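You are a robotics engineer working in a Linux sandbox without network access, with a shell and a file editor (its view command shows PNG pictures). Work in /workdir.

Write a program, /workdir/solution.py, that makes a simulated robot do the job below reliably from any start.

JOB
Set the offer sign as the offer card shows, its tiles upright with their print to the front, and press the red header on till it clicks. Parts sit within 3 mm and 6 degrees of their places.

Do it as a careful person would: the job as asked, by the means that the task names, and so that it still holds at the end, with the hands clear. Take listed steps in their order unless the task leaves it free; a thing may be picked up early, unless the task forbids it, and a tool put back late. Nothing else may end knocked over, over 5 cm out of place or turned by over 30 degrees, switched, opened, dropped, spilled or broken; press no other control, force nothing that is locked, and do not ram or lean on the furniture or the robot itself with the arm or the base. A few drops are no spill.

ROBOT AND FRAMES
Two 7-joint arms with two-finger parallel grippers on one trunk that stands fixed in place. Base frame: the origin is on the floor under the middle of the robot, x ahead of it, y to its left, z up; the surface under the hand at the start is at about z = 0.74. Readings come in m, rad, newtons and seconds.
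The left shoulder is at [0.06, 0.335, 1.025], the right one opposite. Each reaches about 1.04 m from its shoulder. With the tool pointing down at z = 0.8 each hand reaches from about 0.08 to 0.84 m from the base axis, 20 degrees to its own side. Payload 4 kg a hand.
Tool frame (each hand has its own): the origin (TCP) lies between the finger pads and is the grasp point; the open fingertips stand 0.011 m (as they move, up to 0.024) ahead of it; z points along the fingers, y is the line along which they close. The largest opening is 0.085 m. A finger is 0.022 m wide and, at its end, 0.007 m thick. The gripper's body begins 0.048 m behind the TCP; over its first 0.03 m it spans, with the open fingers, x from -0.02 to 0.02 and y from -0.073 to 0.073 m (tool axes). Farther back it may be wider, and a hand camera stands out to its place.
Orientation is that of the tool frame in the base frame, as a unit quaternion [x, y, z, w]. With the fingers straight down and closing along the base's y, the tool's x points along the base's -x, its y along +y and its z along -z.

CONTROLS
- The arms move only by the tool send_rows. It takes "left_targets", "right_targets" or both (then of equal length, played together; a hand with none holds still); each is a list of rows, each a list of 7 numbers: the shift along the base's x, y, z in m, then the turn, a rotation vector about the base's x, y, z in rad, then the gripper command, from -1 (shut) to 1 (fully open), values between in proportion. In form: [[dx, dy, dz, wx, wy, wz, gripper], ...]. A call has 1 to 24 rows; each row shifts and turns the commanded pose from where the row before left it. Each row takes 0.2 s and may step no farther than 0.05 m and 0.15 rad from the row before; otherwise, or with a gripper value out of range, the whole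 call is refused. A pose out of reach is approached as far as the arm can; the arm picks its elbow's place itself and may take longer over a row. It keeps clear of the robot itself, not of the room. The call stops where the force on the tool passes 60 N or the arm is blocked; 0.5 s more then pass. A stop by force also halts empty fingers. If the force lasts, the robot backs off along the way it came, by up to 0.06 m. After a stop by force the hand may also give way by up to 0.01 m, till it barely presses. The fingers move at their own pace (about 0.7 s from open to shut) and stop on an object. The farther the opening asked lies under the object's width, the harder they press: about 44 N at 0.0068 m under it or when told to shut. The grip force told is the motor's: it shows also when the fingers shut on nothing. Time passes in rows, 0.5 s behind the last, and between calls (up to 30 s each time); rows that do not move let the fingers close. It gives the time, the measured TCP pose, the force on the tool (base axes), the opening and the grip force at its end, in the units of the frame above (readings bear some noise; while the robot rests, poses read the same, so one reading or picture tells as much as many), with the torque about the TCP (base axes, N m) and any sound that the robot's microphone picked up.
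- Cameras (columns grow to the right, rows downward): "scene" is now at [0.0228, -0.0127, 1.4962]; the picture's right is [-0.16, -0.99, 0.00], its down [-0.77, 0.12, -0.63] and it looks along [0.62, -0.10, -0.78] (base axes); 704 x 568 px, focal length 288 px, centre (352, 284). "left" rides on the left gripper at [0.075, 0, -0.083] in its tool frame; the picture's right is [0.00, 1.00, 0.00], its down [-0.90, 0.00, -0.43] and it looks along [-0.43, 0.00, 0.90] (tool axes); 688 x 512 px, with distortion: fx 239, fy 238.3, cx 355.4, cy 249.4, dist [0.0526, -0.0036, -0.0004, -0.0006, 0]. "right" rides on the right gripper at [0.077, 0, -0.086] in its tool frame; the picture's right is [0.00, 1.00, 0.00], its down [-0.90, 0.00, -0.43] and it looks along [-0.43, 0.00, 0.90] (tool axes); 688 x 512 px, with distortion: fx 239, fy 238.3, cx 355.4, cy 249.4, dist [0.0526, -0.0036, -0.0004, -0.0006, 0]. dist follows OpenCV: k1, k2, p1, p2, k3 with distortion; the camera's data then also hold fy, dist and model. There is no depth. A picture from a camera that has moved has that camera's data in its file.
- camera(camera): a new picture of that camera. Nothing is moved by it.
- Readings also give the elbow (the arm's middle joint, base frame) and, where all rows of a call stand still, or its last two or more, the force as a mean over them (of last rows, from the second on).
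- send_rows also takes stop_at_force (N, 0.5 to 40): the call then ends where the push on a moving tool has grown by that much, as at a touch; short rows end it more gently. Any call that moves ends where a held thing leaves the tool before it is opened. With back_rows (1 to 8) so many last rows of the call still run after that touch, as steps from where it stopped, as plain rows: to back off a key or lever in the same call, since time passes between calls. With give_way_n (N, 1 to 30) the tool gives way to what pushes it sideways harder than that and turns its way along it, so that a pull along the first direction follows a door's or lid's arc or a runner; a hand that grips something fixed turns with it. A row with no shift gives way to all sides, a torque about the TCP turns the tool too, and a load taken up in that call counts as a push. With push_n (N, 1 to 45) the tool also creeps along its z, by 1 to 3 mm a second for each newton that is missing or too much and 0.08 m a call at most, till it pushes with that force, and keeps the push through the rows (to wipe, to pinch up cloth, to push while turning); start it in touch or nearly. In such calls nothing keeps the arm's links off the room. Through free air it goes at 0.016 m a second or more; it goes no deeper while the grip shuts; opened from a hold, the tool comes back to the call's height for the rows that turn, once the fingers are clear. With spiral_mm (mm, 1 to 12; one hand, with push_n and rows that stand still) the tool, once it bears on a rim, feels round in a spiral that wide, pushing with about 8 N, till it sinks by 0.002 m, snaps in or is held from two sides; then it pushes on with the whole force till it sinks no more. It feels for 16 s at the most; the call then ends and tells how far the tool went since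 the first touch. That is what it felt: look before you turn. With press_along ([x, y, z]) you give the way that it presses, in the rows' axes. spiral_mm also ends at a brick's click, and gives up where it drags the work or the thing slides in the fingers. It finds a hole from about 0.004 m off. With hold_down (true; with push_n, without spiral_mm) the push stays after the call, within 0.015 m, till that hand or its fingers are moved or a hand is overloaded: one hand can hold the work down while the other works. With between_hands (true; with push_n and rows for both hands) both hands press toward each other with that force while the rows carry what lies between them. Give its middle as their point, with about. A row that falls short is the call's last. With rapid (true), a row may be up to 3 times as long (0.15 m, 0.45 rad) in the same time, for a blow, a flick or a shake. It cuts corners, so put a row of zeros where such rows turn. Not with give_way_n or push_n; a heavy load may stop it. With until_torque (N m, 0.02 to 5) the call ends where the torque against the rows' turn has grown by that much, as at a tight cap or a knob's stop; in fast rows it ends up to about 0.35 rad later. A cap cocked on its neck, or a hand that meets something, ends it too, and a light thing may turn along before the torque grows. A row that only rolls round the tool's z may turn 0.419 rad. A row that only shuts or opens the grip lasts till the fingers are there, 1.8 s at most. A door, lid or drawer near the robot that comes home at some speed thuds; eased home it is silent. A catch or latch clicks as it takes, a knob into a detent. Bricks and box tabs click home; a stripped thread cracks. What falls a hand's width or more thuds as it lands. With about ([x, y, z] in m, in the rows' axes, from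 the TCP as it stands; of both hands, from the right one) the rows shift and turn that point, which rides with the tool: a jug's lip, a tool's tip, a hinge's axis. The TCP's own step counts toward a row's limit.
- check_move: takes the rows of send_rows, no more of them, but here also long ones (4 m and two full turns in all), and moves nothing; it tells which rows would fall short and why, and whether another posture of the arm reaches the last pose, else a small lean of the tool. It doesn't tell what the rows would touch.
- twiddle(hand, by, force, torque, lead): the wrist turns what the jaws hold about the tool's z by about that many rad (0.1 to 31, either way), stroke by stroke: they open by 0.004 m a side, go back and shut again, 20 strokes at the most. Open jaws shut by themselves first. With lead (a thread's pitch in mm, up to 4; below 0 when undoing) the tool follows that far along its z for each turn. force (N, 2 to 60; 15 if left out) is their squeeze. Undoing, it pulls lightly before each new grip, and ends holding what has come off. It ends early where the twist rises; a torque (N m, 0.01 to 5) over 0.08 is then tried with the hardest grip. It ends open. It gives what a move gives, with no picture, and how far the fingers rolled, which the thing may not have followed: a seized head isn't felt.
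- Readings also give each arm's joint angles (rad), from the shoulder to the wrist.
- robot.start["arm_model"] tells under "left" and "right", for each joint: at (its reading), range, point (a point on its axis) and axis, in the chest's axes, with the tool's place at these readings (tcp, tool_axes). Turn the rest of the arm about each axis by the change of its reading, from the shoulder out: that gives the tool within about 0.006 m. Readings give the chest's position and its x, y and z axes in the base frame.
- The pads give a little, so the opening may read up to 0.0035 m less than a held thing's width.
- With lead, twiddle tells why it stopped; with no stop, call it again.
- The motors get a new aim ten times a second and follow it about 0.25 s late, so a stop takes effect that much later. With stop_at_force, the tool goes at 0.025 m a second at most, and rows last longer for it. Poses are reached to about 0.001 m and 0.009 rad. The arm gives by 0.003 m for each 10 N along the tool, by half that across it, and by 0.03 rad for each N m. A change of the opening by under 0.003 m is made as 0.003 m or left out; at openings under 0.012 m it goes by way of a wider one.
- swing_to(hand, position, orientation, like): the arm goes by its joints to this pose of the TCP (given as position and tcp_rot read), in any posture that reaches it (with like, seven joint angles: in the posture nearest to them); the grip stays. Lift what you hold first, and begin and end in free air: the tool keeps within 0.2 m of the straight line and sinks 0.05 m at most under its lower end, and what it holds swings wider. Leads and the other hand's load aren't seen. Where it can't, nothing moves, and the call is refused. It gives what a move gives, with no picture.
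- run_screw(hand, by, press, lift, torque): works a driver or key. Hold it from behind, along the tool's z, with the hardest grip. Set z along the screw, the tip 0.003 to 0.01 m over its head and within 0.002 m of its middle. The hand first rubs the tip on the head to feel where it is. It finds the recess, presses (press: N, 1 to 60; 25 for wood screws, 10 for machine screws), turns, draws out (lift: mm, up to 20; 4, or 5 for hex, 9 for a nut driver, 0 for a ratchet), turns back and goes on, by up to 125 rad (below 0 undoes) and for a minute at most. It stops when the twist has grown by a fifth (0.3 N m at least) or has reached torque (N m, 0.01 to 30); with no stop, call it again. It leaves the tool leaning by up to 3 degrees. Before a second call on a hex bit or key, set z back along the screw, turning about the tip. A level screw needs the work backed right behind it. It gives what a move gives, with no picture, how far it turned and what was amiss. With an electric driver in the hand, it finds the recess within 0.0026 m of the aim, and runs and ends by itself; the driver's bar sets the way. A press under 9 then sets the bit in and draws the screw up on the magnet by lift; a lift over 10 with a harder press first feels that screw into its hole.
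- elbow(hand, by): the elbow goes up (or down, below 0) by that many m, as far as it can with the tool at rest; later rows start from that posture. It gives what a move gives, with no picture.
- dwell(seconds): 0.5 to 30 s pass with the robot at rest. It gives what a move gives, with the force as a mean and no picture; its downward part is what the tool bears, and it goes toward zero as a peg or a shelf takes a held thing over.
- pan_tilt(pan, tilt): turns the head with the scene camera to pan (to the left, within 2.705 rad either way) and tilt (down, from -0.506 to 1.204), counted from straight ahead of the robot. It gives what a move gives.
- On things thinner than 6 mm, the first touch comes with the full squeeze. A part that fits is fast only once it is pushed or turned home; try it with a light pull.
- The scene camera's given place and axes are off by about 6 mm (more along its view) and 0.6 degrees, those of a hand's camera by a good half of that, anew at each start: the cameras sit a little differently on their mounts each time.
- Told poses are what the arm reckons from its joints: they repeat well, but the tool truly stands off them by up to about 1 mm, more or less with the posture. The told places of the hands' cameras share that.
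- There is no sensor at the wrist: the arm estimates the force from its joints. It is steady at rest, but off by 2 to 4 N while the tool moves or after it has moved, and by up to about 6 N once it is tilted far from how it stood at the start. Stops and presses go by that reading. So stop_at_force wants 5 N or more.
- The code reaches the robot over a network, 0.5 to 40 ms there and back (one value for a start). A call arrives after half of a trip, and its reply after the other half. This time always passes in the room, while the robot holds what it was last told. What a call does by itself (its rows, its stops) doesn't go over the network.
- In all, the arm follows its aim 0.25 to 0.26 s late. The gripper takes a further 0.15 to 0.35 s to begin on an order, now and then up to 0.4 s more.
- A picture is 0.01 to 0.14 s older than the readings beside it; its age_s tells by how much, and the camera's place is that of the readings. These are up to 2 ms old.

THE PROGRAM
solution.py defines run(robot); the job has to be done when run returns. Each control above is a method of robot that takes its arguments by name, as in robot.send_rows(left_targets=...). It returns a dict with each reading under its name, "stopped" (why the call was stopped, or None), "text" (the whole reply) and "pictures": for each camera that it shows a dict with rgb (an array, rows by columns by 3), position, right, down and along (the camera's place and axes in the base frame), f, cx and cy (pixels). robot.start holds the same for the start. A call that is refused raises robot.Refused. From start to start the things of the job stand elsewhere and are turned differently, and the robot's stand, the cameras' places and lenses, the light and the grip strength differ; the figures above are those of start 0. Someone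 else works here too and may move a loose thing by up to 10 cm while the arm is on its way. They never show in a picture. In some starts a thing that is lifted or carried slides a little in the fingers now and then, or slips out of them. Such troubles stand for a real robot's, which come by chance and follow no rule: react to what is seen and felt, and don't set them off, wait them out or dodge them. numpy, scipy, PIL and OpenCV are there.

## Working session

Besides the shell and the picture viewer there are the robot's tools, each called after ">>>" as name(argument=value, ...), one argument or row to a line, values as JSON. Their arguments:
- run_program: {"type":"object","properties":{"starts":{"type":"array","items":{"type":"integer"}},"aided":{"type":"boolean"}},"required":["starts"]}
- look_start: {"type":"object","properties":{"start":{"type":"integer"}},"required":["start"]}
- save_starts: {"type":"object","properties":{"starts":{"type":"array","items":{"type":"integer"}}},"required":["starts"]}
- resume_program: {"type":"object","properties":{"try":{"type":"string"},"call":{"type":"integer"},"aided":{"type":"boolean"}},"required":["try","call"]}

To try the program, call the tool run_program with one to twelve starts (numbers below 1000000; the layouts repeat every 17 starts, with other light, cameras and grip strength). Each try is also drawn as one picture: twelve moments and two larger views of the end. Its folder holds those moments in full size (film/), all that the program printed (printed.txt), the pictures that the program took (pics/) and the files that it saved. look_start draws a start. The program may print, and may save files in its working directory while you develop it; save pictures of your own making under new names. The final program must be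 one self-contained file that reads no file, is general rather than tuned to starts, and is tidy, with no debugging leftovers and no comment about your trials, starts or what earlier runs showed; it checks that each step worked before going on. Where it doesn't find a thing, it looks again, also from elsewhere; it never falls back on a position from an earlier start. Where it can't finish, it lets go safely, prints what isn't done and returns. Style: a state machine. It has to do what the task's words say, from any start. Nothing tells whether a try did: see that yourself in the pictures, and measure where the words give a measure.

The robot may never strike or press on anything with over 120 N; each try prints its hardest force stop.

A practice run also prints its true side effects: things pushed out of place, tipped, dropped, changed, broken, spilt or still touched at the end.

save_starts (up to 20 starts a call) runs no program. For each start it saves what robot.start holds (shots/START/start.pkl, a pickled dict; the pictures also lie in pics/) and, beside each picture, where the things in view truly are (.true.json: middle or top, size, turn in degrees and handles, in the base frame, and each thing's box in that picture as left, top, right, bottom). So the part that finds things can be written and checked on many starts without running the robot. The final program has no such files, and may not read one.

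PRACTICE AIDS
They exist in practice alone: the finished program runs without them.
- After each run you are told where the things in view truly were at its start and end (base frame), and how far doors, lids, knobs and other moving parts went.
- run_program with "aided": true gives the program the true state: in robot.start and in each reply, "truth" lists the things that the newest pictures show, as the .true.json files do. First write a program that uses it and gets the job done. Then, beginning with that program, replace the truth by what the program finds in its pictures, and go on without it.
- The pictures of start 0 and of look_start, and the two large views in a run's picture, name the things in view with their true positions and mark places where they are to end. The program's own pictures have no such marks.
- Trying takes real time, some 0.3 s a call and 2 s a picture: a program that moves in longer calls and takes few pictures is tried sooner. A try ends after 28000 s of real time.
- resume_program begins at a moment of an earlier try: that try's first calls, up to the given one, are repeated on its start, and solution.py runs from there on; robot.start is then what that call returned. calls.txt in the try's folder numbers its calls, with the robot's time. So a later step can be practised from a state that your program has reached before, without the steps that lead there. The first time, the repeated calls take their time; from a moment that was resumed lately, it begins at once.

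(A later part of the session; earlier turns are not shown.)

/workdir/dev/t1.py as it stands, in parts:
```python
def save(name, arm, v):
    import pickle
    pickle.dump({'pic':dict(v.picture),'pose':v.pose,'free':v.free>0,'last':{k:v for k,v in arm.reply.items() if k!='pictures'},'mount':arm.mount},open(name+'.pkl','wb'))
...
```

>>> run_program(
  starts=[102,103,104,105,106,107],
)

```text
start 102: the program ran to its end; ended at 556 s after 317 calls; force stops 0; side effects: none; picture: runs/037_start102/film.png
truly, at the start (base frame, m): letter n tile middle [0.535, 0.218, 0.769], turned -65.0 degrees; figure seven tile middle [0.565, 0.155, 0.769], turned -65.0 degrees; letter s tile middle [0.595, 0.092, 0.769], turned -65.0 degrees; stroke tile middle [0.612, 0.255, 0.769], turned -65.0 degrees; letter d tile middle [0.672, 0.129, 0.769], turned -65.0 degrees; letter l tile middle [0.688, 0.292, 0.769], turned -65.0 degrees; letter p tile middle [0.557, -0.287, 0.769], turned -114.0 degrees; letter y tile middle [0.528, -0.35, 0.769], turned -114.0 degrees; rupee tile middle [0.499, -0.414, 0.769], turned -114.0 degrees; letter i tile middle [0.634, -0.322, 0.769], turned -114.0 degrees; figure nine tile middle [0.605, -0.386, 0.769], turned -114.0 degrees; letter o tile middle [0.576, -0.449, 0.769], turned -114.0 degrees; red sign header middle [0.505, -0.072, 0.759], turned -63.0 degrees; figure six tile middle [0.642, 0.192, 0.769], turned -65.0 degrees; tile stand middle [0.642, 0.192, 0.748], turned -65.0 degrees; tile stand middle [0.605, -0.386, 0.748], turned -114.0 degrees
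truly, at the end (base frame, m): letter n tile middle [0.67, -0.084, 0.831], turned -90.0 degrees; figure seven tile middle [0.67, -0.085, 0.785], turned -90.0 degrees; letter s tile middle [0.67, -0.186, 0.877], turned -90.0 degrees; stroke tile middle [0.67, -0.186, 0.785], turned -90.0 degrees; letter d tile middle [0.671, -0.033, 0.877], turned -90.0 degrees; letter l tile middle [0.67, -0.135, 0.831], turned -90.0 degrees; letter p tile middle [0.67, -0.136, 0.877], turned -90.0 degrees; letter y tile middle [0.67, -0.186, 0.831], turned -90.0 degrees; rupee tile middle [0.671, -0.032, 0.785], turned -90.0 degrees; letter i tile middle [0.67, -0.084, 0.877], turned -90.0 degrees; figure nine tile middle [0.67, -0.135, 0.785], turned -90.0 degrees; letter o tile middle [0.67, -0.033, 0.831], turned -90.0 degrees; red sign header middle [0.67, -0.11, 0.925], turned -90.0 degrees; figure six tile middle [0.642, 0.192, 0.769], turned -65.0 degrees; tile stand middle [0.606, -0.386, 0.748], turned -114.0 degrees; tile stand middle [0.642, 0.192, 0.748], turned -65.0 degrees
The sign is set and the header is on.

start 103: the program ran to its end; ended at 578 s after 328 calls; force stops 0; side effects: none; picture: runs/037_start103/film.png
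truly, at the start (base frame, m): letter n tile middle [0.5, 0.3, 0.769], turned -114.0 degrees; figure seven tile middle [0.472, 0.236, 0.769], turned -114.0 degrees; letter s tile middle [0.443, 0.172, 0.769], turned -114.0 degrees; stroke tile middle [0.578, 0.266, 0.769], turned -114.0 degrees; letter d tile middle [0.521, 0.138, 0.769], turned -114.0 degrees; letter l tile middle [0.655, 0.231, 0.769], turned -114.0 degrees; letter p tile middle [0.568, -0.312, 0.769], turned -65.0 degrees; letter y tile middle [0.598, -0.375, 0.769], turned -65.0 degrees; rupee tile middle [0.628, -0.439, 0.769], turned -65.0 degrees; letter i tile middle [0.645, -0.276, 0.769], turned -65.0 degrees; figure nine tile middle [0.675, -0.339, 0.769], turned -65.0 degrees; letter o tile middle [0.705, -0.403, 0.769], turned -65.0 degrees; red sign header middle [0.525, -0.062, 0.759], turned -105.0 degrees; figure six tile middle [0.549, 0.202, 0.769], turned -114.0 degrees
truly, at the end (base frame, m): letter n tile middle [0.671, -0.034, 0.831], turned -90.0 degrees; figure seven tile middle [0.671, -0.034, 0.785], turned -90.0 degrees; letter s tile middle [0.67, -0.137, 0.877], turned -90.0 degrees; stroke tile middle [0.67, -0.136, 0.785], turned -90.0 degrees; letter d tile middle [0.67, 0.018, 0.877], turned -90.0 degrees; letter l tile middle [0.67, -0.085, 0.831], turned -90.0 degrees; letter p tile middle [0.67, -0.085, 0.877], turned -90.0 degrees; letter y tile middle [0.67, -0.137, 0.831], turned -90.0 degrees; rupee tile middle [0.67, 0.017, 0.785], turned -90.0 degrees; letter i tile middle [0.671, -0.034, 0.877], turned -90.0 degrees; figure nine tile middle [0.67, -0.086, 0.785], turned -90.0 degrees; letter o tile middle [0.67, 0.017, 0.831], turned -90.0 degrees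; red sign header middle [0.67, -0.06, 0.925], turned -90.0 degrees; figure six tile middle [0.549, 0.202, 0.769], turned -114.0 degrees; tile stand middle [0.549, 0.202, 0.748], turned -114.0 degrees; red bumper middle [0.57, -0.59, 0.751], turned -90.0 degrees
The sign is set and the header is on.

start 104: the program ran to its end; ended at 836 s after 466 calls; force stops 0; side effects: none; picture: runs/037_start104/film.png
truly, at the start (base frame, m): letter n tile middle [0.552, 0.241, 0.769], turned -72.0 degrees; figure seven tile middle [0.574, 0.174, 0.769], turned -72.0 degrees; letter s tile middle [0.596, 0.108, 0.769], turned -72.0 degrees; stroke tile middle [0.633, 0.267, 0.769], turned -72.0 degrees; letter d tile middle [0.677, 0.134, 0.769], turned -72.0 degrees; letter l tile middle [0.714, 0.293, 0.769], turned -72.0 degrees; letter p tile middle [0.478, -0.258, 0.769], turned -85.0 degrees; letter y tile middle [0.485, -0.328, 0.769], turned -85.0 degrees; rupee tile middle [0.491, -0.398, 0.769], turned -85.0 degrees; letter i tile middle [0.563, -0.25, 0.769], turned -85.0 degrees; figure nine tile middle [0.569, -0.32, 0.769], turned -85.0 degrees; letter o tile middle [0.576, -0.39, 0.769], turned -85.0 degrees; red sign header middle [0.608, -0.062, 0.759], turned -103.0 degrees; figure six tile middle [0.655, 0.201, 0.769], turned -72.0 degrees; tile stand middle [0.655, 0.201, 0.748], turned -72.0 degrees
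truly, at the end (base frame, m): letter n tile middle [0.72, -0.034, 0.831], turned -90.0 degrees; figure seven tile middle [0.719, -0.035, 0.785], turned -90.0 degrees; letter s tile middle [0.72, -0.137, 0.877], turned -90.0 degrees; stroke tile middle [0.72, -0.137, 0.785], turned -89.0 degrees; letter d tile middle [0.72, 0.017, 0.877], turned -90.0 degrees; letter l tile middle [0.72, -0.085, 0.831], turned -90.0 degrees; letter p tile middle [0.72, -0.085, 0.877], turned -90.0 degrees; letter y tile middle [0.721, -0.137, 0.831], turned -90.0 degrees; rupee tile middle [0.72, 0.017, 0.785], turned -90.0 degrees; letter i tile middle [0.721, -0.034, 0.877], turned -90.0 degrees; figure nine tile middle [0.72, -0.085, 0.785], turned -91.0 degrees; letter o tile middle [0.72, 0.017, 0.831], turned -90.0 degrees; red sign header middle [0.72, -0.06, 0.925], turned -90.0 degrees; tile stand middle [0.569, -0.32, 0.748], turned -85.0 degrees; figure six tile middle [0.655, 0.201, 0.769], turned -72.0 degrees; figure one tile middle [0.654, -0.312, 0.769], turned -85.0 degrees
The sign is set and the header is on.

start 105: the program ran to its end; ended at 576 s after 316 calls; force stops 0; side effects: none; picture: runs/037_start105/film.png
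truly, at the start (base frame, m): letter n tile middle [0.449, 0.27, 0.769], turned -77.0 degrees; figure seven tile middle [0.465, 0.202, 0.769], turned -77.0 degrees; letter s tile middle [0.48, 0.133, 0.769], turned -77.0 degrees; stroke tile middle [0.531, 0.289, 0.769], turned -77.0 degrees; letter d tile middle [0.563, 0.153, 0.769], turned -77.0 degrees; letter l tile middle [0.614, 0.308, 0.769], turned -77.0 degrees; letter p tile middle [0.536, -0.26, 0.769], turned -106.0 degrees; letter y tile middle [0.517, -0.327, 0.769], turned -106.0 degrees; rupee tile middle [0.498, -0.394, 0.769], turned -106.0 degrees; letter i tile middle [0.618, -0.283, 0.769], turned -106.0 degrees; figure nine tile middle [0.599, -0.35, 0.769], turned -106.0 degrees; letter o tile middle [0.58, -0.417, 0.769], turned -106.0 degrees; red sign header middle [0.557, -0.093, 0.759], turned -78.0 degrees; figure six tile middle [0.547, 0.221, 0.769], turned -77.0 degrees; tile stand middle [0.547, 0.221, 0.748], turned -77.0 degrees
truly, at the end (base frame, m): letter n tile middle [0.67, -0.034, 0.831], turned -90.0 degrees; figure seven tile middle [0.67, -0.034, 0.785], turned -90.0 degrees; letter s tile middle [0.671, -0.137, 0.877], turned -90.0 degrees; stroke tile middle [0.67, -0.136, 0.785], turned -90.0 degrees; letter d tile middle [0.67, 0.017, 0.877], turned -90.0 degrees; letter l tile middle [0.67, -0.085, 0.831], turned -90.0 degrees; letter p tile middle [0.67, -0.085, 0.877], turned -90.0 degrees; letter y tile middle [0.67, -0.137, 0.831], turned -90.0 degrees; rupee tile middle [0.67, 0.018, 0.785], turned -90.0 degrees; letter i tile middle [0.67, -0.035, 0.877], turned -90.0 degrees; figure nine tile middle [0.67, -0.085, 0.785], turned -90.0 degrees; letter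 o tile middle [0.67, 0.017, 0.831], turned -90.0 degrees; red sign header middle [0.67, -0.06, 0.925], turned 90.0 degrees; figure six tile middle [0.547, 0.221, 0.769], turned -77.0 degrees; tile stand middle [0.547, 0.221, 0.748], turned -77.0 degrees; tile stand middle [0.599, -0.35, 0.748], turned -106.0 degrees
The sign is set and the header is on.

start 106: the program ran to its end; ended at 820 s after 472 calls; force stops 0; side effects: none; picture: runs/037_start106/film.png
truly, at the start (base frame, m): letter n tile middle [0.581, 0.329, 0.769], turned -98.0 degrees; figure seven tile middle [0.571, 0.26, 0.769], turned -98.0 degrees; letter s tile middle [0.562, 0.19, 0.769], turned -98.0 degrees; stroke tile middle [0.665, 0.317, 0.769], turned -98.0 degrees; letter d tile middle [0.646, 0.178, 0.769], turned -98.0 degrees; letter l tile middle [0.749, 0.305, 0.769], turned -98.0 degrees; letter p tile middle [0.593, -0.232, 0.769], turned -81.0 degrees; letter y tile middle [0.604, -0.301, 0.769], turned -81.0 degrees; rupee tile middle [0.614, -0.37, 0.769], turned -81.0 degrees; letter i tile middle [0.677, -0.219, 0.769], turned -81.0 degrees; figure nine tile middle [0.688, -0.288, 0.769], turned -81.0 degrees; letter o tile middle [0.698, -0.357, 0.769], turned -81.0 degrees; red sign header middle [0.493, -0.023, 0.759], turned -125.0 degrees; figure six tile middle [0.656, 0.248, 0.769], turned -98.0 degrees
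truly, at the end (base frame, m): letter n tile middle [0.67, 0.015, 0.831], turned -90.0 degrees; figure seven tile middle [0.67, 0.016, 0.785], turned -89.0 degrees; letter s tile middle [0.67, -0.087, 0.877], turned -89.0 degrees; stroke tile middle [0.67, -0.087, 0.785], turned -90.0 degrees; letter d tile middle [0.67, 0.067, 0.877], turned -90.0 degrees; letter l tile middle [0.67, -0.035, 0.831], turned -90.0 degrees; letter p tile middle [0.67, -0.035, 0.877], turned -90.0 degrees; letter y tile middle [0.67, -0.087, 0.831], turned -89.0 degrees; rupee tile middle [0.67, 0.067, 0.785], turned -90.0 degrees; letter i tile middle [0.67, 0.015, 0.877], turned -90.0 degrees; figure nine tile middle [0.67, -0.035, 0.785], turned -91.0 degrees; letter o tile middle [0.67, 0.067, 0.831], turned -91.0 degrees; red sign header middle [0.67, -0.01, 0.925], turned -90.0 degrees; figure six tile middle [0.656, 0.248, 0.769], turned -98.0 degrees; red bumper middle [0.57, -0.54, 0.751], turned -90.0 degrees; tile stand middle [0.656, 0.248, 0.748], turned -98.0 degrees
The sign is set and the header is on.

start 107: the program ran to its end; ended at 676 s after 373 calls; force stops 0; side effects: none; picture: runs/037_start107/film.png
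truly, at the start (base frame, m): letter n tile middle [0.535, 0.272, 0.769], turned -97.0 degrees; figure seven tile middle [0.526, 0.203, 0.769], turned -97.0 degrees; letter s tile middle [0.518, 0.133, 0.769], turned -97.0 degrees; stroke tile middle [0.619, 0.262, 0.769], turned -97.0 degrees; letter d tile middle [0.602, 0.123, 0.769], turned -97.0 degrees; letter l tile middle [0.704, 0.252, 0.769], turned -97.0 degrees; letter p tile middle [0.678, -0.287, 0.769], turned -90.0 degrees; letter y tile middle [0.678, -0.357, 0.769], turned -90.0 degrees; rupee tile middle [0.678, -0.427, 0.769], turned -90.0 degrees; letter i tile middle [0.763, -0.287, 0.769], turned -90.0 degrees; figure nine tile middle [0.763, -0.357, 0.769], turned -90.0 degrees; letter o tile middle [0.763, -0.427, 0.769], turned -90.0 degrees; red sign header middle [0.606, -0.107, 0.753], turned -134.0 degrees
truly, at the end (base frame, m): letter n tile middle [0.77, -0.034, 0.831], turned -90.0 degrees; figure seven tile middle [0.77, -0.034, 0.785], turned -90.0 degrees; letter s tile middle [0.77, -0.136, 0.877], turned -90.0 degrees; stroke tile middle [0.77, -0.137, 0.785], turned -90.0 degrees; letter d tile middle [0.77, 0.018, 0.877], turned -90.0 degrees; letter l tile middle [0.77, -0.086, 0.831], turned -90.0 degrees; letter p tile middle [0.77, -0.086, 0.877], turned -89.0 degrees; letter y tile middle [0.77, -0.136, 0.831], turned -91.0 degrees; rupee tile middle [0.77, 0.017, 0.785], turned -90.0 degrees; letter i tile middle [0.77, -0.034, 0.877], turned -90.0 degrees; figure nine tile middle [0.77, -0.085, 0.785], turned -90.0 degrees; letter o tile middle [0.77, 0.017, 0.831], turned -90.0 degrees; red sign header middle [0.77, -0.06, 0.925], turned 90.0 degrees; figure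 six tile middle [0.611, 0.192, 0.769], turned -97.0 degrees; tile stand middle [0.611, 0.192, 0.748], turned -97.0 degrees; red bumper middle [0.67, -0.59, 0.751], turned -90.0 degrees
The sign is set and the header is on.
```

View /workdir/runs/037_start104/film.png

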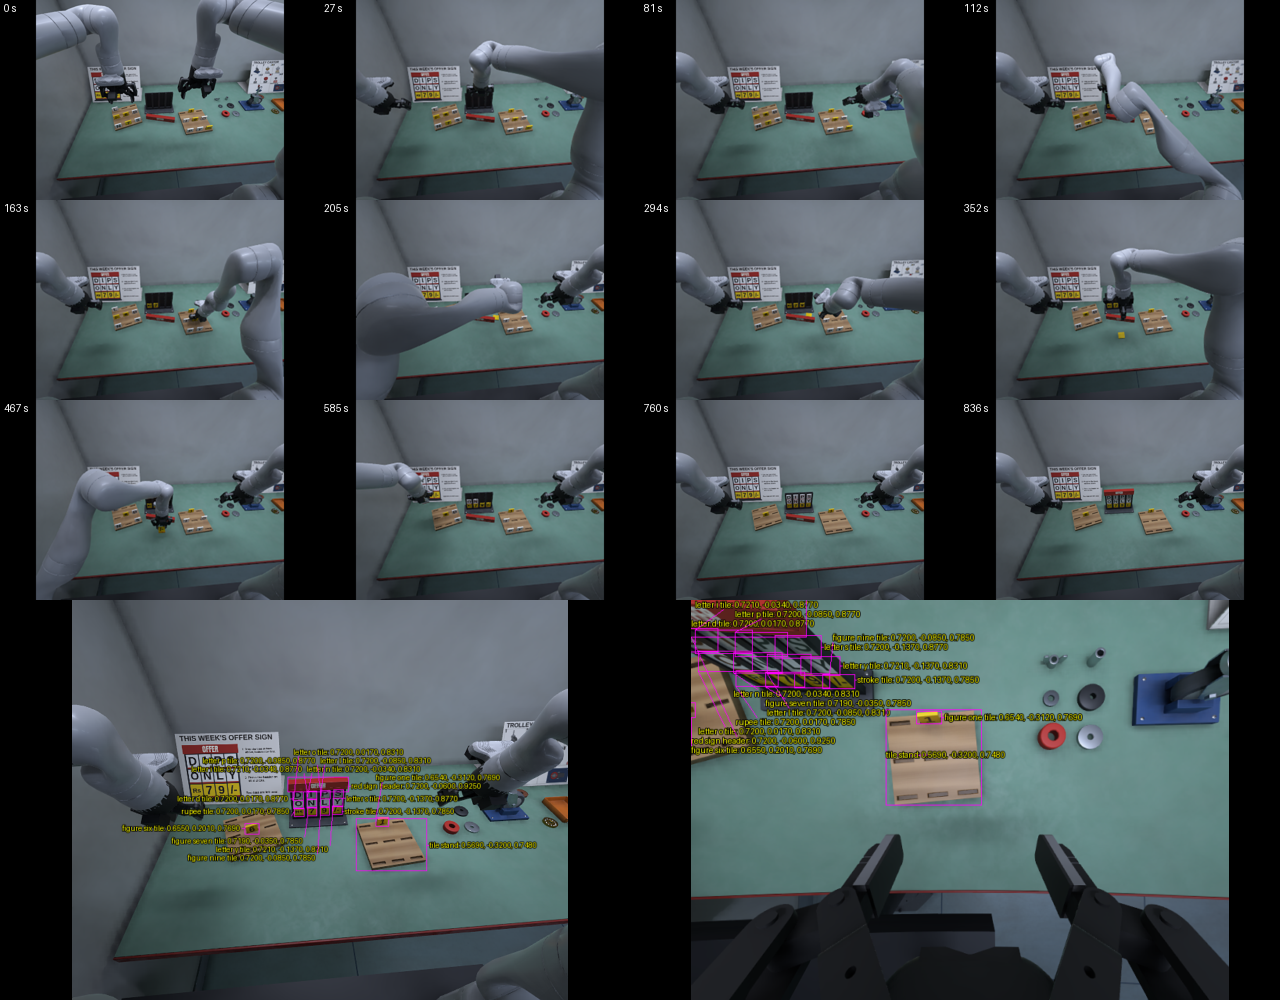

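```bash
cd /workdir && ls runs/037_start104 runs/037_start104/film | head -40; ls runs/037_start104/pics | tail -6; for s in 102 103 104 105 106 107; do echo == $s; grep -c . runs/037_start$s/calls.txt; grep -i -n "thud\|snap\|click\|left the\|slip" runs/037_start$s/calls.txt | cut -c1-220 | head -20; done; tail -3 runs/037_start104/calls.txt | cut -c1-300
```

```text
runs/037_start104:
calls.txt
film
film.png
pics
printed.txt
solution.py

runs/037_start104/film:
00_0s.png
01_27s.png
02_81s.png
03_112s.png
04_163s.png
05_205s.png
06_294s.png
07_352s.png
08_467s.png
09_585s.png
10_760s.png
11_836s.png
483_right.json
483_right.png
492_right.json
492_right.png
509_right.json
509_right.png
== 102
317
== 103
328
== 104
466
== 105
316
== 106
472
== 107
372
464 828.2 s send_rows
465 834.7 s swing_to
466 835.6 s send_rows
```

```bash
cd /workdir && cat > dev/ends.py <<'EOF'
import sys,glob,os,json
import numpy as np
from PIL import Image, ImageDraw
runs=sorted(d for a in sys.argv[1:] for d in glob.glob(f'runs/{a}_start*'))
cols=3
sheet=Image.new('RGB',(cols*460,((len(runs)+cols-1)//cols)*340))
for k,r in enumerate(runs):
    f=sorted(glob.glob(r+'/pics/*.png'),key=lambda p:int(os.path.basename(p).split('_')[0]))[-1]
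    im=Image.open(f).convert('RGB').crop((110,0,610,370)).resize((460,340))
    ImageDraw.Draw(im).text((4,325),r+' '+os.path.basename(f),fill=(255,255,0))
    sheet.paste(im,(k%cols*460,k//cols*340))
sheet.save('pics/a.png')
EOF
python3 dev/ends.py 037; sed -n 1,6p runs/037_start104/calls.txt; for s in 102 103 104 105 106 107; do echo $s $(awk '{print $4}' runs/037_start$s/calls.txt | sort | uniq -c | tr '\n' ' '); done
```

```text
1 8.1 s swing_to
2 9.0 s send_rows
3 17.6 s swing_to
4 18.5 s send_rows
5 18.6 s camera
6 27.4 s swing_to
102 76 camera 203 send_rows 38 swing_to
103 81 camera 205 send_rows 42 swing_to
104 108 camera 287 send_rows 71 swing_to
105 76 camera 201 send_rows 39 swing_to
106 112 camera 291 send_rows 69 swing_to
107 86 camera 238 send_rows 48 swing_to
```

View /workdir/pics/a.png

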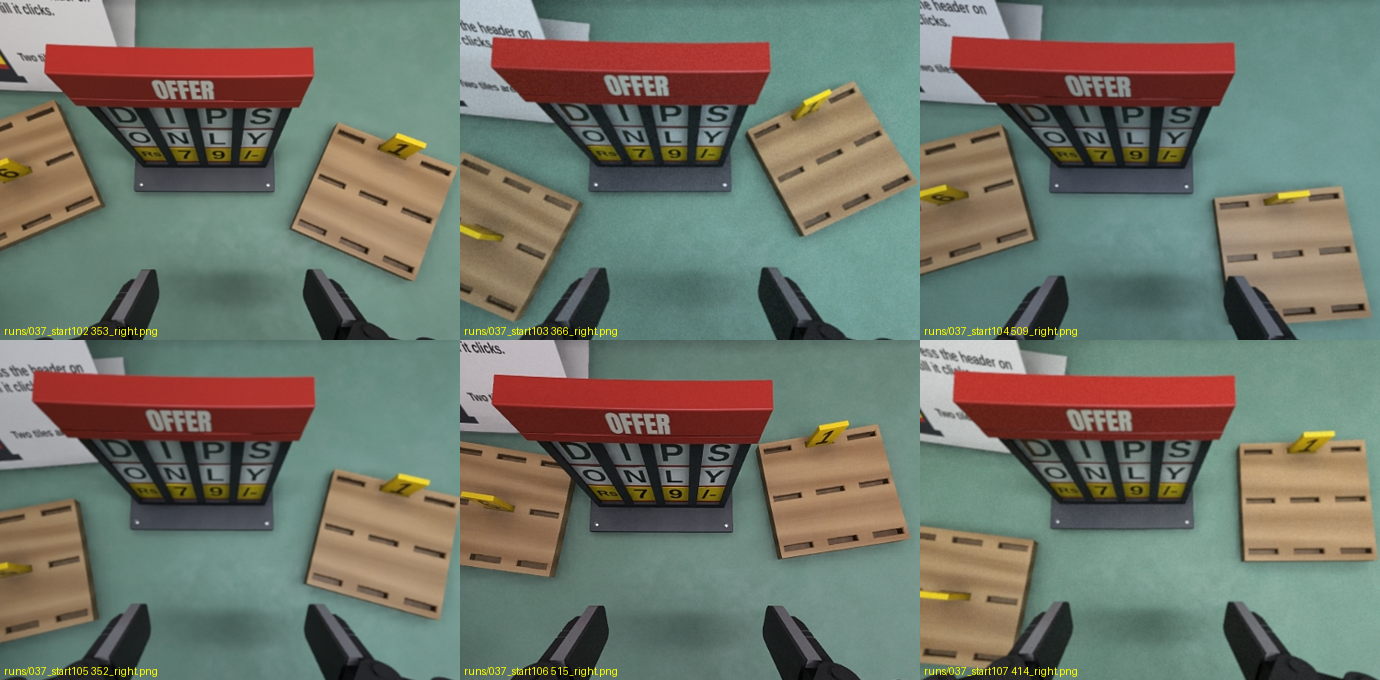

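>>> run_program(
  starts=[108,109,110,111,112,113,114,115,116,117,118],
)

```text
start 108: the program ran to its end; ended at 531 s after 316 calls; force stops 0; side effects: none; picture: runs/038_start108/film.png
truly, at the start (base frame, m): letter n tile middle [0.578, 0.383, 0.769], turned -99.0 degrees; figure seven tile middle [0.567, 0.314, 0.769], turned -99.0 degrees; letter s tile middle [0.556, 0.245, 0.769], turned -99.0 degrees; stroke tile middle [0.662, 0.37, 0.769], turned -99.0 degrees; letter d tile middle [0.64, 0.232, 0.769], turned -99.0 degrees; letter l tile middle [0.746, 0.357, 0.769], turned -99.0 degrees; letter p tile middle [0.638, -0.169, 0.769], turned -88.0 degrees; letter y tile middle [0.641, -0.239, 0.769], turned -88.0 degrees; rupee tile middle [0.644, -0.309, 0.769], turned -88.0 degrees; letter i tile middle [0.723, -0.166, 0.769], turned -88.0 degrees; figure nine tile middle [0.726, -0.236, 0.769], turned -88.0 degrees; letter o tile middle [0.729, -0.306, 0.769], turned -88.0 degrees; red sign header middle [0.538, 0.025, 0.759], turned -68.0 degrees
truly, at the end (base frame, m): letter n tile middle [0.67, 0.065, 0.831], turned -90.0 degrees; figure seven tile middle [0.67, 0.065, 0.785], turned -90.0 degrees; letter s tile middle [0.67, -0.037, 0.877], turned -90.0 degrees; stroke tile middle [0.67, -0.037, 0.785], turned -90.0 degrees; letter d tile middle [0.67, 0.117, 0.877], turned -90.0 degrees; letter l tile middle [0.67, 0.014, 0.831], turned -90.0 degrees; letter p tile middle [0.67, 0.015, 0.877], turned -90.0 degrees; letter y tile middle [0.67, -0.036, 0.831], turned -90.0 degrees; rupee tile middle [0.67, 0.117, 0.785], turned -90.0 degrees; letter i tile middle [0.67, 0.066, 0.877], turned -90.0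 degrees; figure nine tile middle [0.67, 0.014, 0.785], turned -90.0 degrees; letter o tile middle [0.67, 0.117, 0.831], turned -90.0 degrees; red sign header middle [0.67, 0.04, 0.925], turned -90.0 degrees; figure six tile middle [0.651, 0.301, 0.769], turned -99.0 degrees; tile stand middle [0.651, 0.301, 0.748], turned -99.0 degrees; red bumper middle [0.57, -0.49, 0.751], turned -90.0 degrees
The sign is set and the header is on.

start 109: the program ran to its end; ended at 541 s after 313 calls; force stops 0; side effects: none; picture: runs/038_start109/film.png
truly, at the start (base frame, m): letter n tile middle [0.529, 0.329, 0.769], turned -100.0 degrees; figure seven tile middle [0.517, 0.26, 0.769], turned -100.0 degrees; letter s tile middle [0.505, 0.191, 0.769], turned -100.0 degrees; stroke tile middle [0.613, 0.314, 0.769], turned -100.0 degrees; letter d tile middle [0.588, 0.176, 0.769], turned -100.0 degrees; letter l tile middle [0.697, 0.299, 0.769], turned -100.0 degrees; letter p tile middle [0.539, -0.294, 0.769], turned -56.0 degrees; letter y tile middle [0.578, -0.352, 0.769], turned -56.0 degrees; rupee tile middle [0.617, -0.41, 0.769], turned -56.0 degrees; letter i tile middle [0.61, -0.247, 0.769], turned -56.0 degrees; figure nine tile middle [0.649, -0.305, 0.769], turned -56.0 degrees; letter o tile middle [0.688, -0.363, 0.769], turned -56.0 degrees; red sign header middle [0.563, -0.013, 0.759], turned -97.0 degrees
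truly, at the end (base frame, m): letter n tile middle [0.721, 0.015, 0.831], turned -90.0 degrees; figure seven tile middle [0.72, 0.016, 0.785], turned -90.0 degrees; letter s tile middle [0.72, -0.087, 0.877], turned -90.0 degrees; stroke tile middle [0.72, -0.087, 0.785], turned -90.0 degrees; letter d tile middle [0.72, 0.067, 0.877], turned -90.0 degrees; letter l tile middle [0.72, -0.035, 0.831], turned -90.0 degrees; letter p tile middle [0.721, -0.035, 0.877], turned -90.0 degrees; letter y tile middle [0.72, -0.087, 0.831], turned -90.0 degrees; rupee tile middle [0.72, 0.067, 0.785], turned -90.0 degrees; letter i tile middle [0.72, 0.016, 0.877], turned -90.0 degrees; figure nine tile middle [0.72, -0.035, 0.785], turned -90.0 degrees; letter o tile middle [0.72, 0.067, 0.831], turned -90.0 degrees; red sign header middle [0.72, -0.01, 0.925], turned -90.0 degrees; figure six tile middle [0.6, 0.245, 0.769], turned -100.0 degrees; tile stand middle [0.6, 0.245, 0.748], turned -100.0 degrees; tile stand middle [0.649, -0.305, 0.748], turned -56.0 degrees
The sign is set and the header is on.

start 110: the program ran to its end; ended at 574 s after 314 calls; force stops 0; side effects: none; picture: runs/038_start110/film.png
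truly, at the start (base frame, m): letter n tile middle [0.572, 0.277, 0.769], turned -89.0 degrees; figure seven tile middle [0.573, 0.207, 0.769], turned -89.0 degrees; letter s tile middle [0.574, 0.137, 0.769], turned -89.0 degrees; stroke tile middle [0.657, 0.278, 0.769], turned -89.0 degrees; letter d tile middle [0.659, 0.138, 0.769], turned -89.0 degrees; letter l tile middle [0.742, 0.279, 0.769], turned -89.0 degrees; letter p tile middle [0.479, -0.229, 0.769], turned -109.0 degrees; letter y tile middle [0.457, -0.295, 0.769], turned -109.0 degrees; rupee tile middle [0.434, -0.361, 0.769], turned -109.0 degrees; letter i tile middle [0.56, -0.257, 0.769], turned -109.0 degrees; figure nine tile middle [0.537, -0.323, 0.769], turned -109.0 degrees; letter o tile middle [0.514, -0.389, 0.769], turned -109.0 degrees; red sign header middle [0.541, -0.057, 0.759], turned -87.0 degrees; figure six tile middle [0.658, 0.208, 0.769], turned -89.0 degrees; tile stand middle [0.658, 0.208, 0.748], turned -89.0 degrees
truly, at the end (base frame, m): letter n tile middle [0.67, -0.034, 0.831], turned -90.0 degrees; figure seven tile middle [0.67, -0.034, 0.785], turned -90.0 degrees; letter s tile middle [0.67, -0.137, 0.877], turned -90.0 degrees; stroke tile middle [0.67, -0.136, 0.785], turned -90.0 degrees; letter d tile middle [0.67, 0.017, 0.877], turned -90.0 degrees; letter l tile middle [0.67, -0.085, 0.831], turned -90.0 degrees; letter p tile middle [0.67, -0.085, 0.877], turned -90.0 degrees; letter y tile middle [0.67, -0.136, 0.831], turned -89.0 degrees; rupee tile middle [0.67, 0.017, 0.785], turned -90.0 degrees; letter i tile middle [0.671, -0.034, 0.877], turned -90.0 degrees; figure nine tile middle [0.67, -0.086, 0.785], turned -90.0 degrees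; letter o tile middle [0.67, 0.017, 0.831], turned -90.0 degrees; red sign header middle [0.67, -0.06, 0.925], turned 90.0 degrees; tile stand middle [0.537, -0.323, 0.748], turned -109.0 degrees; figure one tile middle [0.617, -0.351, 0.769], turned -109.0 degrees; figure six tile middle [0.658, 0.208, 0.769], turned -89.0 degrees
The sign is set and the header is on.

start 111: the program ran to its end; ended at 549 s after 317 calls; force stops 0; side effects: none; picture: runs/038_start111/film.png
truly, at the start (base frame, m): letter n tile middle [0.599, 0.282, 0.769], turned -113.0 degrees; figure seven tile middle [0.571, 0.218, 0.769], turned -113.0 degrees; letter s tile middle [0.544, 0.154, 0.769], turned -113.0 degrees; stroke tile middle [0.677, 0.249, 0.769], turned -113.0 degrees; letter d tile middle [0.622, 0.12, 0.769], turned -113.0 degrees; letter l tile middle [0.755, 0.215, 0.769], turned -113.0 degrees; letter p tile middle [0.58, -0.28, 0.769], turned -107.0 degrees; letter y tile middle [0.561, -0.347, 0.769], turned -107.0 degrees; rupee tile middle [0.541, -0.414, 0.769], turned -107.0 degrees; letter i tile middle [0.662, -0.304, 0.769], turned -107.0 degrees; figure nine tile middle [0.642, -0.371, 0.769], turned -107.0 degrees; letter o tile middle [0.622, -0.438, 0.769], turned -107.0 degrees; red sign header middle [0.557, -0.078, 0.759], turned -72.0 degrees
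truly, at the end (base frame, m): letter n tile middle [0.72, -0.085, 0.831], turned -90.0 degrees; figure seven tile middle [0.721, -0.085, 0.785], turned -90.0 degrees; letter s tile middle [0.719, -0.187, 0.877], turned -90.0 degrees; stroke tile middle [0.72, -0.186, 0.785], turned -90.0 degrees; letter d tile middle [0.72, -0.033, 0.877], turned -89.0 degrees; letter l tile middle [0.72, -0.135, 0.831], turned -90.0 degrees; letter p tile middle [0.72, -0.135, 0.877], turned -90.0 degrees; letter y tile middle [0.72, -0.187, 0.831], turned -90.0 degrees; rupee tile middle [0.72, -0.032, 0.785], turned -90.0 degrees; letter i tile middle [0.72, -0.084, 0.877], turned -90.0 degrees; figure nine tile middle [0.72, -0.135, 0.785], turned -90.0 degrees; letter o tile middle [0.721, -0.033, 0.831], turned -90.0 degrees; red sign header middle [0.72, -0.11, 0.925], turned -90.0 degrees; figure six tile middle [0.649, 0.185, 0.769], turned -113.0 degrees; tile stand middle [0.642, -0.371, 0.748], turned -107.0 degrees; tile stand middle [0.649, 0.185, 0.748], turned -113.0 degrees
The sign is set and the header is on.

start 112: the program ran to its end; ended at 605 s after 330 calls; force stops 0; side effects: none; picture: runs/038_start112/film.png
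truly, at the start (base frame, m): letter n tile middle [0.45, 0.223, 0.769], turned -59.0 degrees; figure seven tile middle [0.486, 0.163, 0.769], turned -59.0 degrees; letter s tile middle [0.523, 0.103, 0.769], turned -59.0 degrees; stroke tile middle [0.522, 0.267, 0.769], turned -59.0 degrees; letter d tile middle [0.595, 0.148, 0.769], turned -59.0 degrees; letter l tile middle [0.595, 0.311, 0.769], turned -59.0 degrees; letter p tile middle [0.499, -0.22, 0.769], turned -108.0 degrees; letter y tile middle [0.476, -0.286, 0.769], turned -108.0 degrees; rupee tile middle [0.454, -0.353, 0.769], turned -108.0 degrees; letter i tile middle [0.579, -0.247, 0.769], turned -108.0 degrees; figure nine tile middle [0.557, -0.313, 0.769], turned -108.0 degrees; letter o tile middle [0.535, -0.38, 0.769], turned -108.0 degrees; red sign header middle [0.496, -0.067, 0.753], turned -51.0 degrees; figure six tile middle [0.559, 0.207, 0.769], turned -59.0 degrees; tile stand middle [0.559, 0.207, 0.748], turned -59.0 degrees
truly, at the end (base frame, m): letter n tile middle [0.67, -0.034, 0.831], turned -90.0 degrees; figure seven tile middle [0.67, -0.035, 0.785], turned -91.0 degrees; letter s tile middle [0.67, -0.136, 0.877], turned -90.0 degrees; stroke tile middle [0.669, -0.136, 0.785], turned -90.0 degrees; letter d tile middle [0.67, 0.016, 0.877], turned -90.0 degrees; letter l tile middle [0.67, -0.086, 0.831], turned -90.0 degrees; letter p tile middle [0.67, -0.085, 0.877], turned -90.0 degrees; letter y tile middle [0.67, -0.136, 0.831], turned -90.0 degrees; rupee tile middle [0.67, 0.017, 0.785], turned -90.0 degrees; letter i tile middle [0.67, -0.035, 0.877], turned -90.0 degrees; figure nine tile middle [0.67, -0.085, 0.785], turned -90.0 degrees;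 letter o tile middle [0.67, 0.017, 0.831], turned -90.0 degrees; red sign header middle [0.67, -0.06, 0.925], turned -90.0 degrees; figure six tile middle [0.559, 0.207, 0.769], turned -59.0 degrees; tile stand middle [0.559, 0.207, 0.748], turned -59.0 degrees; tile stand middle [0.557, -0.313, 0.748], turned -108.0 degrees
The sign is set and the header is on.

start 113: the program ran to its end; ended at 551 s after 313 calls; force stops 0; side effects: none; picture: runs/038_start113/film.png
truly, at the start (base frame, m): letter n tile middle [0.432, 0.23, 0.769], turned -63.0 degrees; figure seven tile middle [0.464, 0.168, 0.769], turned -63.0 degrees; letter s tile middle [0.495, 0.105, 0.769], turned -63.0 degrees; stroke tile middle [0.508, 0.268, 0.769], turned -63.0 degrees; letter d tile middle [0.571, 0.143, 0.769], turned -63.0 degrees; letter l tile middle [0.584, 0.307, 0.769], turned -63.0 degrees; letter p tile middle [0.561, -0.275, 0.769], turned -96.0 degrees; letter y tile middle [0.554, -0.345, 0.769], turned -96.0 degrees; rupee tile middle [0.547, -0.415, 0.769], turned -96.0 degrees; letter i tile middle [0.645, -0.284, 0.769], turned -96.0 degrees; figure nine tile middle [0.638, -0.353, 0.769], turned -96.0 degrees; letter o tile middle [0.631, -0.423, 0.769], turned -96.0 degrees; red sign header middle [0.555, -0.092, 0.759], turned -78.0 degrees; figure six tile middle [0.539, 0.206, 0.769], turned -63.0 degrees; tile stand middle [0.539, 0.206, 0.748], turned -63.0 degrees
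truly, at the end (base frame, m): letter n tile middle [0.67, -0.034, 0.831], turned -90.0 degrees; figure seven tile middle [0.67, -0.034, 0.785], turned -90.0 degrees; letter s tile middle [0.67, -0.136, 0.877], turned -90.0 degrees; stroke tile middle [0.67, -0.137, 0.785], turned -90.0 degrees; letter d tile middle [0.67, 0.017, 0.877], turned -91.0 degrees; letter l tile middle [0.67, -0.086, 0.831], turned -90.0 degrees; letter p tile middle [0.67, -0.086, 0.877], turned -90.0 degrees; letter y tile middle [0.669, -0.137, 0.831], turned -90.0 degrees; rupee tile middle [0.67, 0.017, 0.785], turned -90.0 degrees; letter i tile middle [0.67, -0.034, 0.877], turned -89.0 degrees; figure nine tile middle [0.67, -0.086, 0.785], turned -90.0 degrees; letter o tile middle [0.67, 0.016, 0.831], turned -90.0 degrees; red sign header middle [0.67, -0.06, 0.925], turned -90.0 degrees; figure six tile middle [0.539, 0.206, 0.769], turned -63.0 degrees; tile stand middle [0.539, 0.206, 0.748], turned -63.0 degrees; tile stand middle [0.638, -0.353, 0.748], turned -96.0 degrees
The sign is set and the header is on.

start 114: the program ran to its end; ended at 574 s after 358 calls; force stops 0; side effects: none; picture: runs/038_start114/film.png
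truly, at the start (base frame, m): letter n tile middle [0.59, 0.4, 0.769], turned -86.0 degrees; figure seven tile middle [0.596, 0.33, 0.769], turned -86.0 degrees; letter s tile middle [0.601, 0.261, 0.769], turned -86.0 degrees; stroke tile middle [0.675, 0.407, 0.769], turned -86.0 degrees; letter d tile middle [0.686, 0.267, 0.769], turned -86.0 degrees; letter l tile middle [0.76, 0.413, 0.769], turned -86.0 degrees; letter p tile middle [0.574, -0.169, 0.769], turned -85.0 degrees; letter y tile middle [0.58, -0.239, 0.769], turned -85.0 degrees; rupee tile middle [0.586, -0.308, 0.769], turned -85.0 degrees; letter i tile middle [0.658, -0.161, 0.769], turned -85.0 degrees; figure nine tile middle [0.664, -0.231, 0.769], turned -85.0 degrees; letter o tile middle [0.671, -0.301, 0.769], turned -85.0 degrees; red sign header middle [0.595, 0.058, 0.759], turned -94.0 degrees
truly, at the end (base frame, m): letter n tile middle [0.72, 0.066, 0.831], turned -90.0 degrees; figure seven tile middle [0.72, 0.065, 0.785], turned -90.0 degrees; letter s tile middle [0.719, -0.036, 0.877], turned -90.0 degrees; stroke tile middle [0.721, -0.037, 0.785], turned -90.0 degrees; letter d tile middle [0.72, 0.116, 0.877], turned -90.0 degrees; letter l tile middle [0.72, 0.014, 0.831], turned -90.0 degrees; letter p tile middle [0.72, 0.014, 0.877], turned -90.0 degrees; letter y tile middle [0.721, -0.036, 0.831], turned -90.0 degrees; rupee tile middle [0.72, 0.117, 0.785], turned -90.0 degrees; letter i tile middle [0.72, 0.065, 0.877], turned -90.0 degrees; figure nine tile middle [0.72, 0.015, 0.785], turned -90.0 degrees; letter o tile middle [0.719, 0.117, 0.831], turned -90.0 degrees; red sign header middle [0.72, 0.04, 0.925], turned -90.0 degrees; figure six tile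 middle [0.681, 0.336, 0.769], turned -85.0 degrees; tile stand middle [0.664, -0.231, 0.748], turned -85.0 degrees; tile stand middle [0.681, 0.336, 0.748], turned -85.0 degrees
The sign is set and the header is on.

start 115: the program ran to its end; ended at 587 s after 331 calls; force stops 0; side effects: none; picture: runs/038_start115/film.png
truly, at the start (base frame, m): letter n tile middle [0.427, 0.291, 0.769], turned -77.0 degrees; figure seven tile middle [0.443, 0.223, 0.769], turned -77.0 degrees; letter s tile middle [0.459, 0.155, 0.769], turned -77.0 degrees; stroke tile middle [0.51, 0.311, 0.769], turned -77.0 degrees; letter d tile middle [0.542, 0.175, 0.769], turned -77.0 degrees; letter l tile middle [0.592, 0.33, 0.769], turned -77.0 degrees; letter p tile middle [0.548, -0.186, 0.769], turned -107.0 degrees; letter y tile middle [0.528, -0.253, 0.769], turned -107.0 degrees; rupee tile middle [0.508, -0.32, 0.769], turned -107.0 degrees; letter i tile middle [0.629, -0.211, 0.769], turned -107.0 degrees; figure nine tile middle [0.609, -0.278, 0.769], turned -107.0 degrees; letter o tile middle [0.589, -0.345, 0.769], turned -107.0 degrees; red sign header middle [0.508, -0.032, 0.753], turned -136.0 degrees; figure six tile middle [0.526, 0.243, 0.769], turned -77.0 degrees; tile stand middle [0.526, 0.243, 0.748], turned -77.0 degrees
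truly, at the end (base frame, m): letter n tile middle [0.669, 0.016, 0.831], turned -90.0 degrees; figure seven tile middle [0.67, 0.016, 0.785], turned -90.0 degrees; letter s tile middle [0.67, -0.087, 0.877], turned -90.0 degrees; stroke tile middle [0.67, -0.087, 0.785], turned -90.0 degrees; letter d tile middle [0.67, 0.067, 0.877], turned -90.0 degrees; letter l tile middle [0.67, -0.035, 0.831], turned -90.0 degrees; letter p tile middle [0.669, -0.036, 0.877], turned -90.0 degrees; letter y tile middle [0.67, -0.087, 0.831], turned -90.0 degrees; rupee tile middle [0.67, 0.067, 0.785], turned -90.0 degrees; letter i tile middle [0.67, 0.015, 0.877], turned -90.0 degrees; figure nine tile middle [0.67, -0.036, 0.785], turned -90.0 degrees; letter o tile middle [0.67, 0.067, 0.831], turned -89.0 degrees; red sign header middle [0.67, -0.01, 0.925], turned 90.0 degrees; figure six tile middle [0.526, 0.243, 0.769], turned -77.0 degrees; tile stand middle [0.526, 0.243, 0.748], turned -77.0 degrees; tile stand middle [0.61, -0.278, 0.748], turned -107.0 degrees
The sign is set and the header is on.

start 116: the program ran to its end; ended at 754 s after 413 calls; force stops 0; side effects: none; picture: runs/038_start116/film.png
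truly, at the start (base frame, m): letter n tile middle [0.507, 0.287, 0.769], turned -95.0 degrees; figure seven tile middle [0.5, 0.217, 0.769], turned -95.0 degrees; letter s tile middle [0.493, 0.148, 0.769], turned -95.0 degrees; stroke tile middle [0.591, 0.279, 0.769], turned -95.0 degrees; letter d tile middle [0.578, 0.14, 0.769], turned -95.0 degrees; letter l tile middle [0.676, 0.271, 0.769], turned -95.0 degrees; letter p tile middle [0.509, -0.247, 0.769], turned -86.0 degrees; letter y tile middle [0.513, -0.317, 0.769], turned -86.0 degrees; rupee tile middle [0.518, -0.387, 0.769], turned -86.0 degrees; letter i tile middle [0.593, -0.242, 0.769], turned -86.0 degrees; figure nine tile middle [0.598, -0.312, 0.769], turned -86.0 degrees; letter o tile middle [0.602, -0.382, 0.769], turned -86.0 degrees; red sign header middle [0.501, -0.036, 0.759], turned -89.0 degrees; tile stand middle [0.598, -0.312, 0.748], turned -86.0 degrees
truly, at the end (base frame, m): letter n tile middle [0.671, -0.035, 0.831], turned -90.0 degrees; figure seven tile middle [0.67, -0.035, 0.785], turned -90.0 degrees; letter s tile middle [0.67, -0.136, 0.877], turned -90.0 degrees; stroke tile middle [0.67, -0.137, 0.785], turned -91.0 degrees; letter d tile middle [0.67, 0.016, 0.877], turned -90.0 degrees; letter l tile middle [0.67, -0.085, 0.831], turned -90.0 degrees; letter p tile middle [0.67, -0.086, 0.877], turned -90.0 degrees; letter y tile middle [0.67, -0.137, 0.831], turned -90.0 degrees; rupee tile middle [0.67, 0.017, 0.785], turned -90.0 degrees; letter i tile middle [0.67, -0.034, 0.877], turned -90.0 degrees; figure nine tile middle [0.67, -0.086, 0.785], turned -91.0 degrees; letter o tile middle [0.67, 0.017, 0.831], turned -90.0 degrees; red sign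 header middle [0.67, -0.06, 0.925], turned -90.0 degrees; figure six tile middle [0.585, 0.209, 0.769], turned -95.0 degrees; tile stand middle [0.585, 0.209, 0.748], turned -95.0 degrees; tile stand middle [0.598, -0.312, 0.748], turned -86.0 degrees
The sign is set and the header is on.

start 117: the program ran to its end; ended at 577 s after 323 calls; force stops 0; side effects: none; picture: runs/038_start117/film.png
truly, at the start (base frame, m): letter n tile middle [0.63, 0.312, 0.769], turned -94.0 degrees; figure seven tile middle [0.625, 0.242, 0.769], turned -94.0 degrees; letter s tile middle [0.62, 0.172, 0.769], turned -94.0 degrees; stroke tile middle [0.715, 0.306, 0.769], turned -94.0 degrees; letter d tile middle [0.705, 0.166, 0.769], turned -94.0 degrees; letter l tile middle [0.799, 0.3, 0.769], turned -94.0 degrees; letter p tile middle [0.672, -0.222, 0.769], turned -104.0 degrees; letter y tile middle [0.656, -0.29, 0.769], turned -104.0 degrees; rupee tile middle [0.639, -0.358, 0.769], turned -104.0 degrees; letter i tile middle [0.755, -0.242, 0.769], turned -104.0 degrees; figure nine tile middle [0.738, -0.31, 0.769], turned -104.0 degrees; letter o tile middle [0.722, -0.378, 0.769], turned -104.0 degrees; red sign header middle [0.542, 0.014, 0.759], turned -99.0 degrees
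truly, at the end (base frame, m): letter n tile middle [0.72, 0.016, 0.831], turned -90.0 degrees; figure seven tile middle [0.72, 0.016, 0.785], turned -90.0 degrees; letter s tile middle [0.721, -0.087, 0.877], turned -90.0 degrees; stroke tile middle [0.72, -0.087, 0.785], turned -90.0 degrees; letter d tile middle [0.72, 0.067, 0.877], turned -90.0 degrees; letter l tile middle [0.719, -0.035, 0.831], turned -90.0 degrees; letter p tile middle [0.72, -0.035, 0.877], turned -90.0 degrees; letter y tile middle [0.72, -0.086, 0.831], turned -91.0 degrees; rupee tile middle [0.72, 0.067, 0.785], turned -90.0 degrees; letter i tile middle [0.72, 0.015, 0.877], turned -90.0 degrees; figure nine tile middle [0.72, -0.035, 0.785], turned -90.0 degrees; letter o tile middle [0.72, 0.067, 0.831], turned -91.0 degrees; red sign header middle [0.72, -0.01, 0.925], turned -90.0 degrees; figure six tile middle [0.71, 0.236, 0.769], turned -94.0 degrees; red bumper middle [0.62, -0.54, 0.751], turned -90.0 degrees; tile stand middle [0.71, 0.236, 0.748], turned -94.0 degrees
The sign is set and the header is on.

start 118: the program ran to its end; ended at 1907 s after 1231 calls; force stops 0; side effects: none; picture: runs/038_start118/film.png
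truly, at the start (base frame, m): letter n tile middle [0.589, 0.268, 0.769], turned -90.0 degrees; figure seven tile middle [0.589, 0.198, 0.769], turned -90.0 degrees; letter s tile middle [0.59, 0.128, 0.769], turned -90.0 degrees; stroke tile middle [0.674, 0.269, 0.769], turned -90.0 degrees; letter d tile middle [0.675, 0.129, 0.769], turned -90.0 degrees; letter l tile middle [0.759, 0.27, 0.769], turned -90.0 degrees; letter p tile middle [0.537, -0.293, 0.769], turned -72.0 degrees; letter y tile middle [0.56, -0.359, 0.769], turned -72.0 degrees; rupee tile middle [0.582, -0.426, 0.769], turned -72.0 degrees; letter i tile middle [0.618, -0.266, 0.769], turned -72.0 degrees; figure nine tile middle [0.64, -0.332, 0.769], turned -72.0 degrees; letter o tile middle [0.662, -0.399, 0.769], turned -72.0 degrees; red sign header middle [0.518, -0.061, 0.759], turned -76.0 degrees; figure six tile middle [0.674, 0.199, 0.769], turned -90.0 degrees; tile stand middle [0.674, 0.199, 0.748], turned -90.0 degrees
truly, at the end (base frame, m): letter n tile middle [0.67, -0.035, 0.831], turned -90.0 degrees; figure seven tile middle [0.67, -0.034, 0.785], turned -90.0 degrees; letter s tile middle [0.59, 0.128, 0.769], turned -90.0 degrees; stroke tile middle [0.67, -0.137, 0.785], turned -90.0 degrees; letter d tile middle [0.783, 0.003, 0.744], turned 109.0 degrees; letter l tile middle [0.67, -0.085, 0.831], turned -90.0 degrees; letter p tile middle [0.537, -0.293, 0.769], turned -72.0 degrees; letter y tile middle [0.67, -0.137, 0.831], turned -90.0 degrees; rupee tile middle [0.67, 0.017, 0.785], turned -90.0 degrees; letter i tile middle [0.618, -0.266, 0.769], turned -72.0 degrees; figure nine tile middle [0.669, -0.085, 0.785], turned -90.0 degrees; letter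 o tile middle [0.67, 0.017, 0.831], turned -90.0 degrees; red sign header middle [0.518, -0.061, 0.759], turned -76.0 degrees; tile stand middle [0.64, -0.332, 0.748], turned -72.0 degrees; figure six tile middle [0.674, 0.199, 0.769], turned -90.0 degrees; red bumper middle [0.57, -0.59, 0.751], turned -90.0 degrees
Not done: 4 of the tiles and the header couldn't be set (the step 'pick_tile' keeps failing).
```

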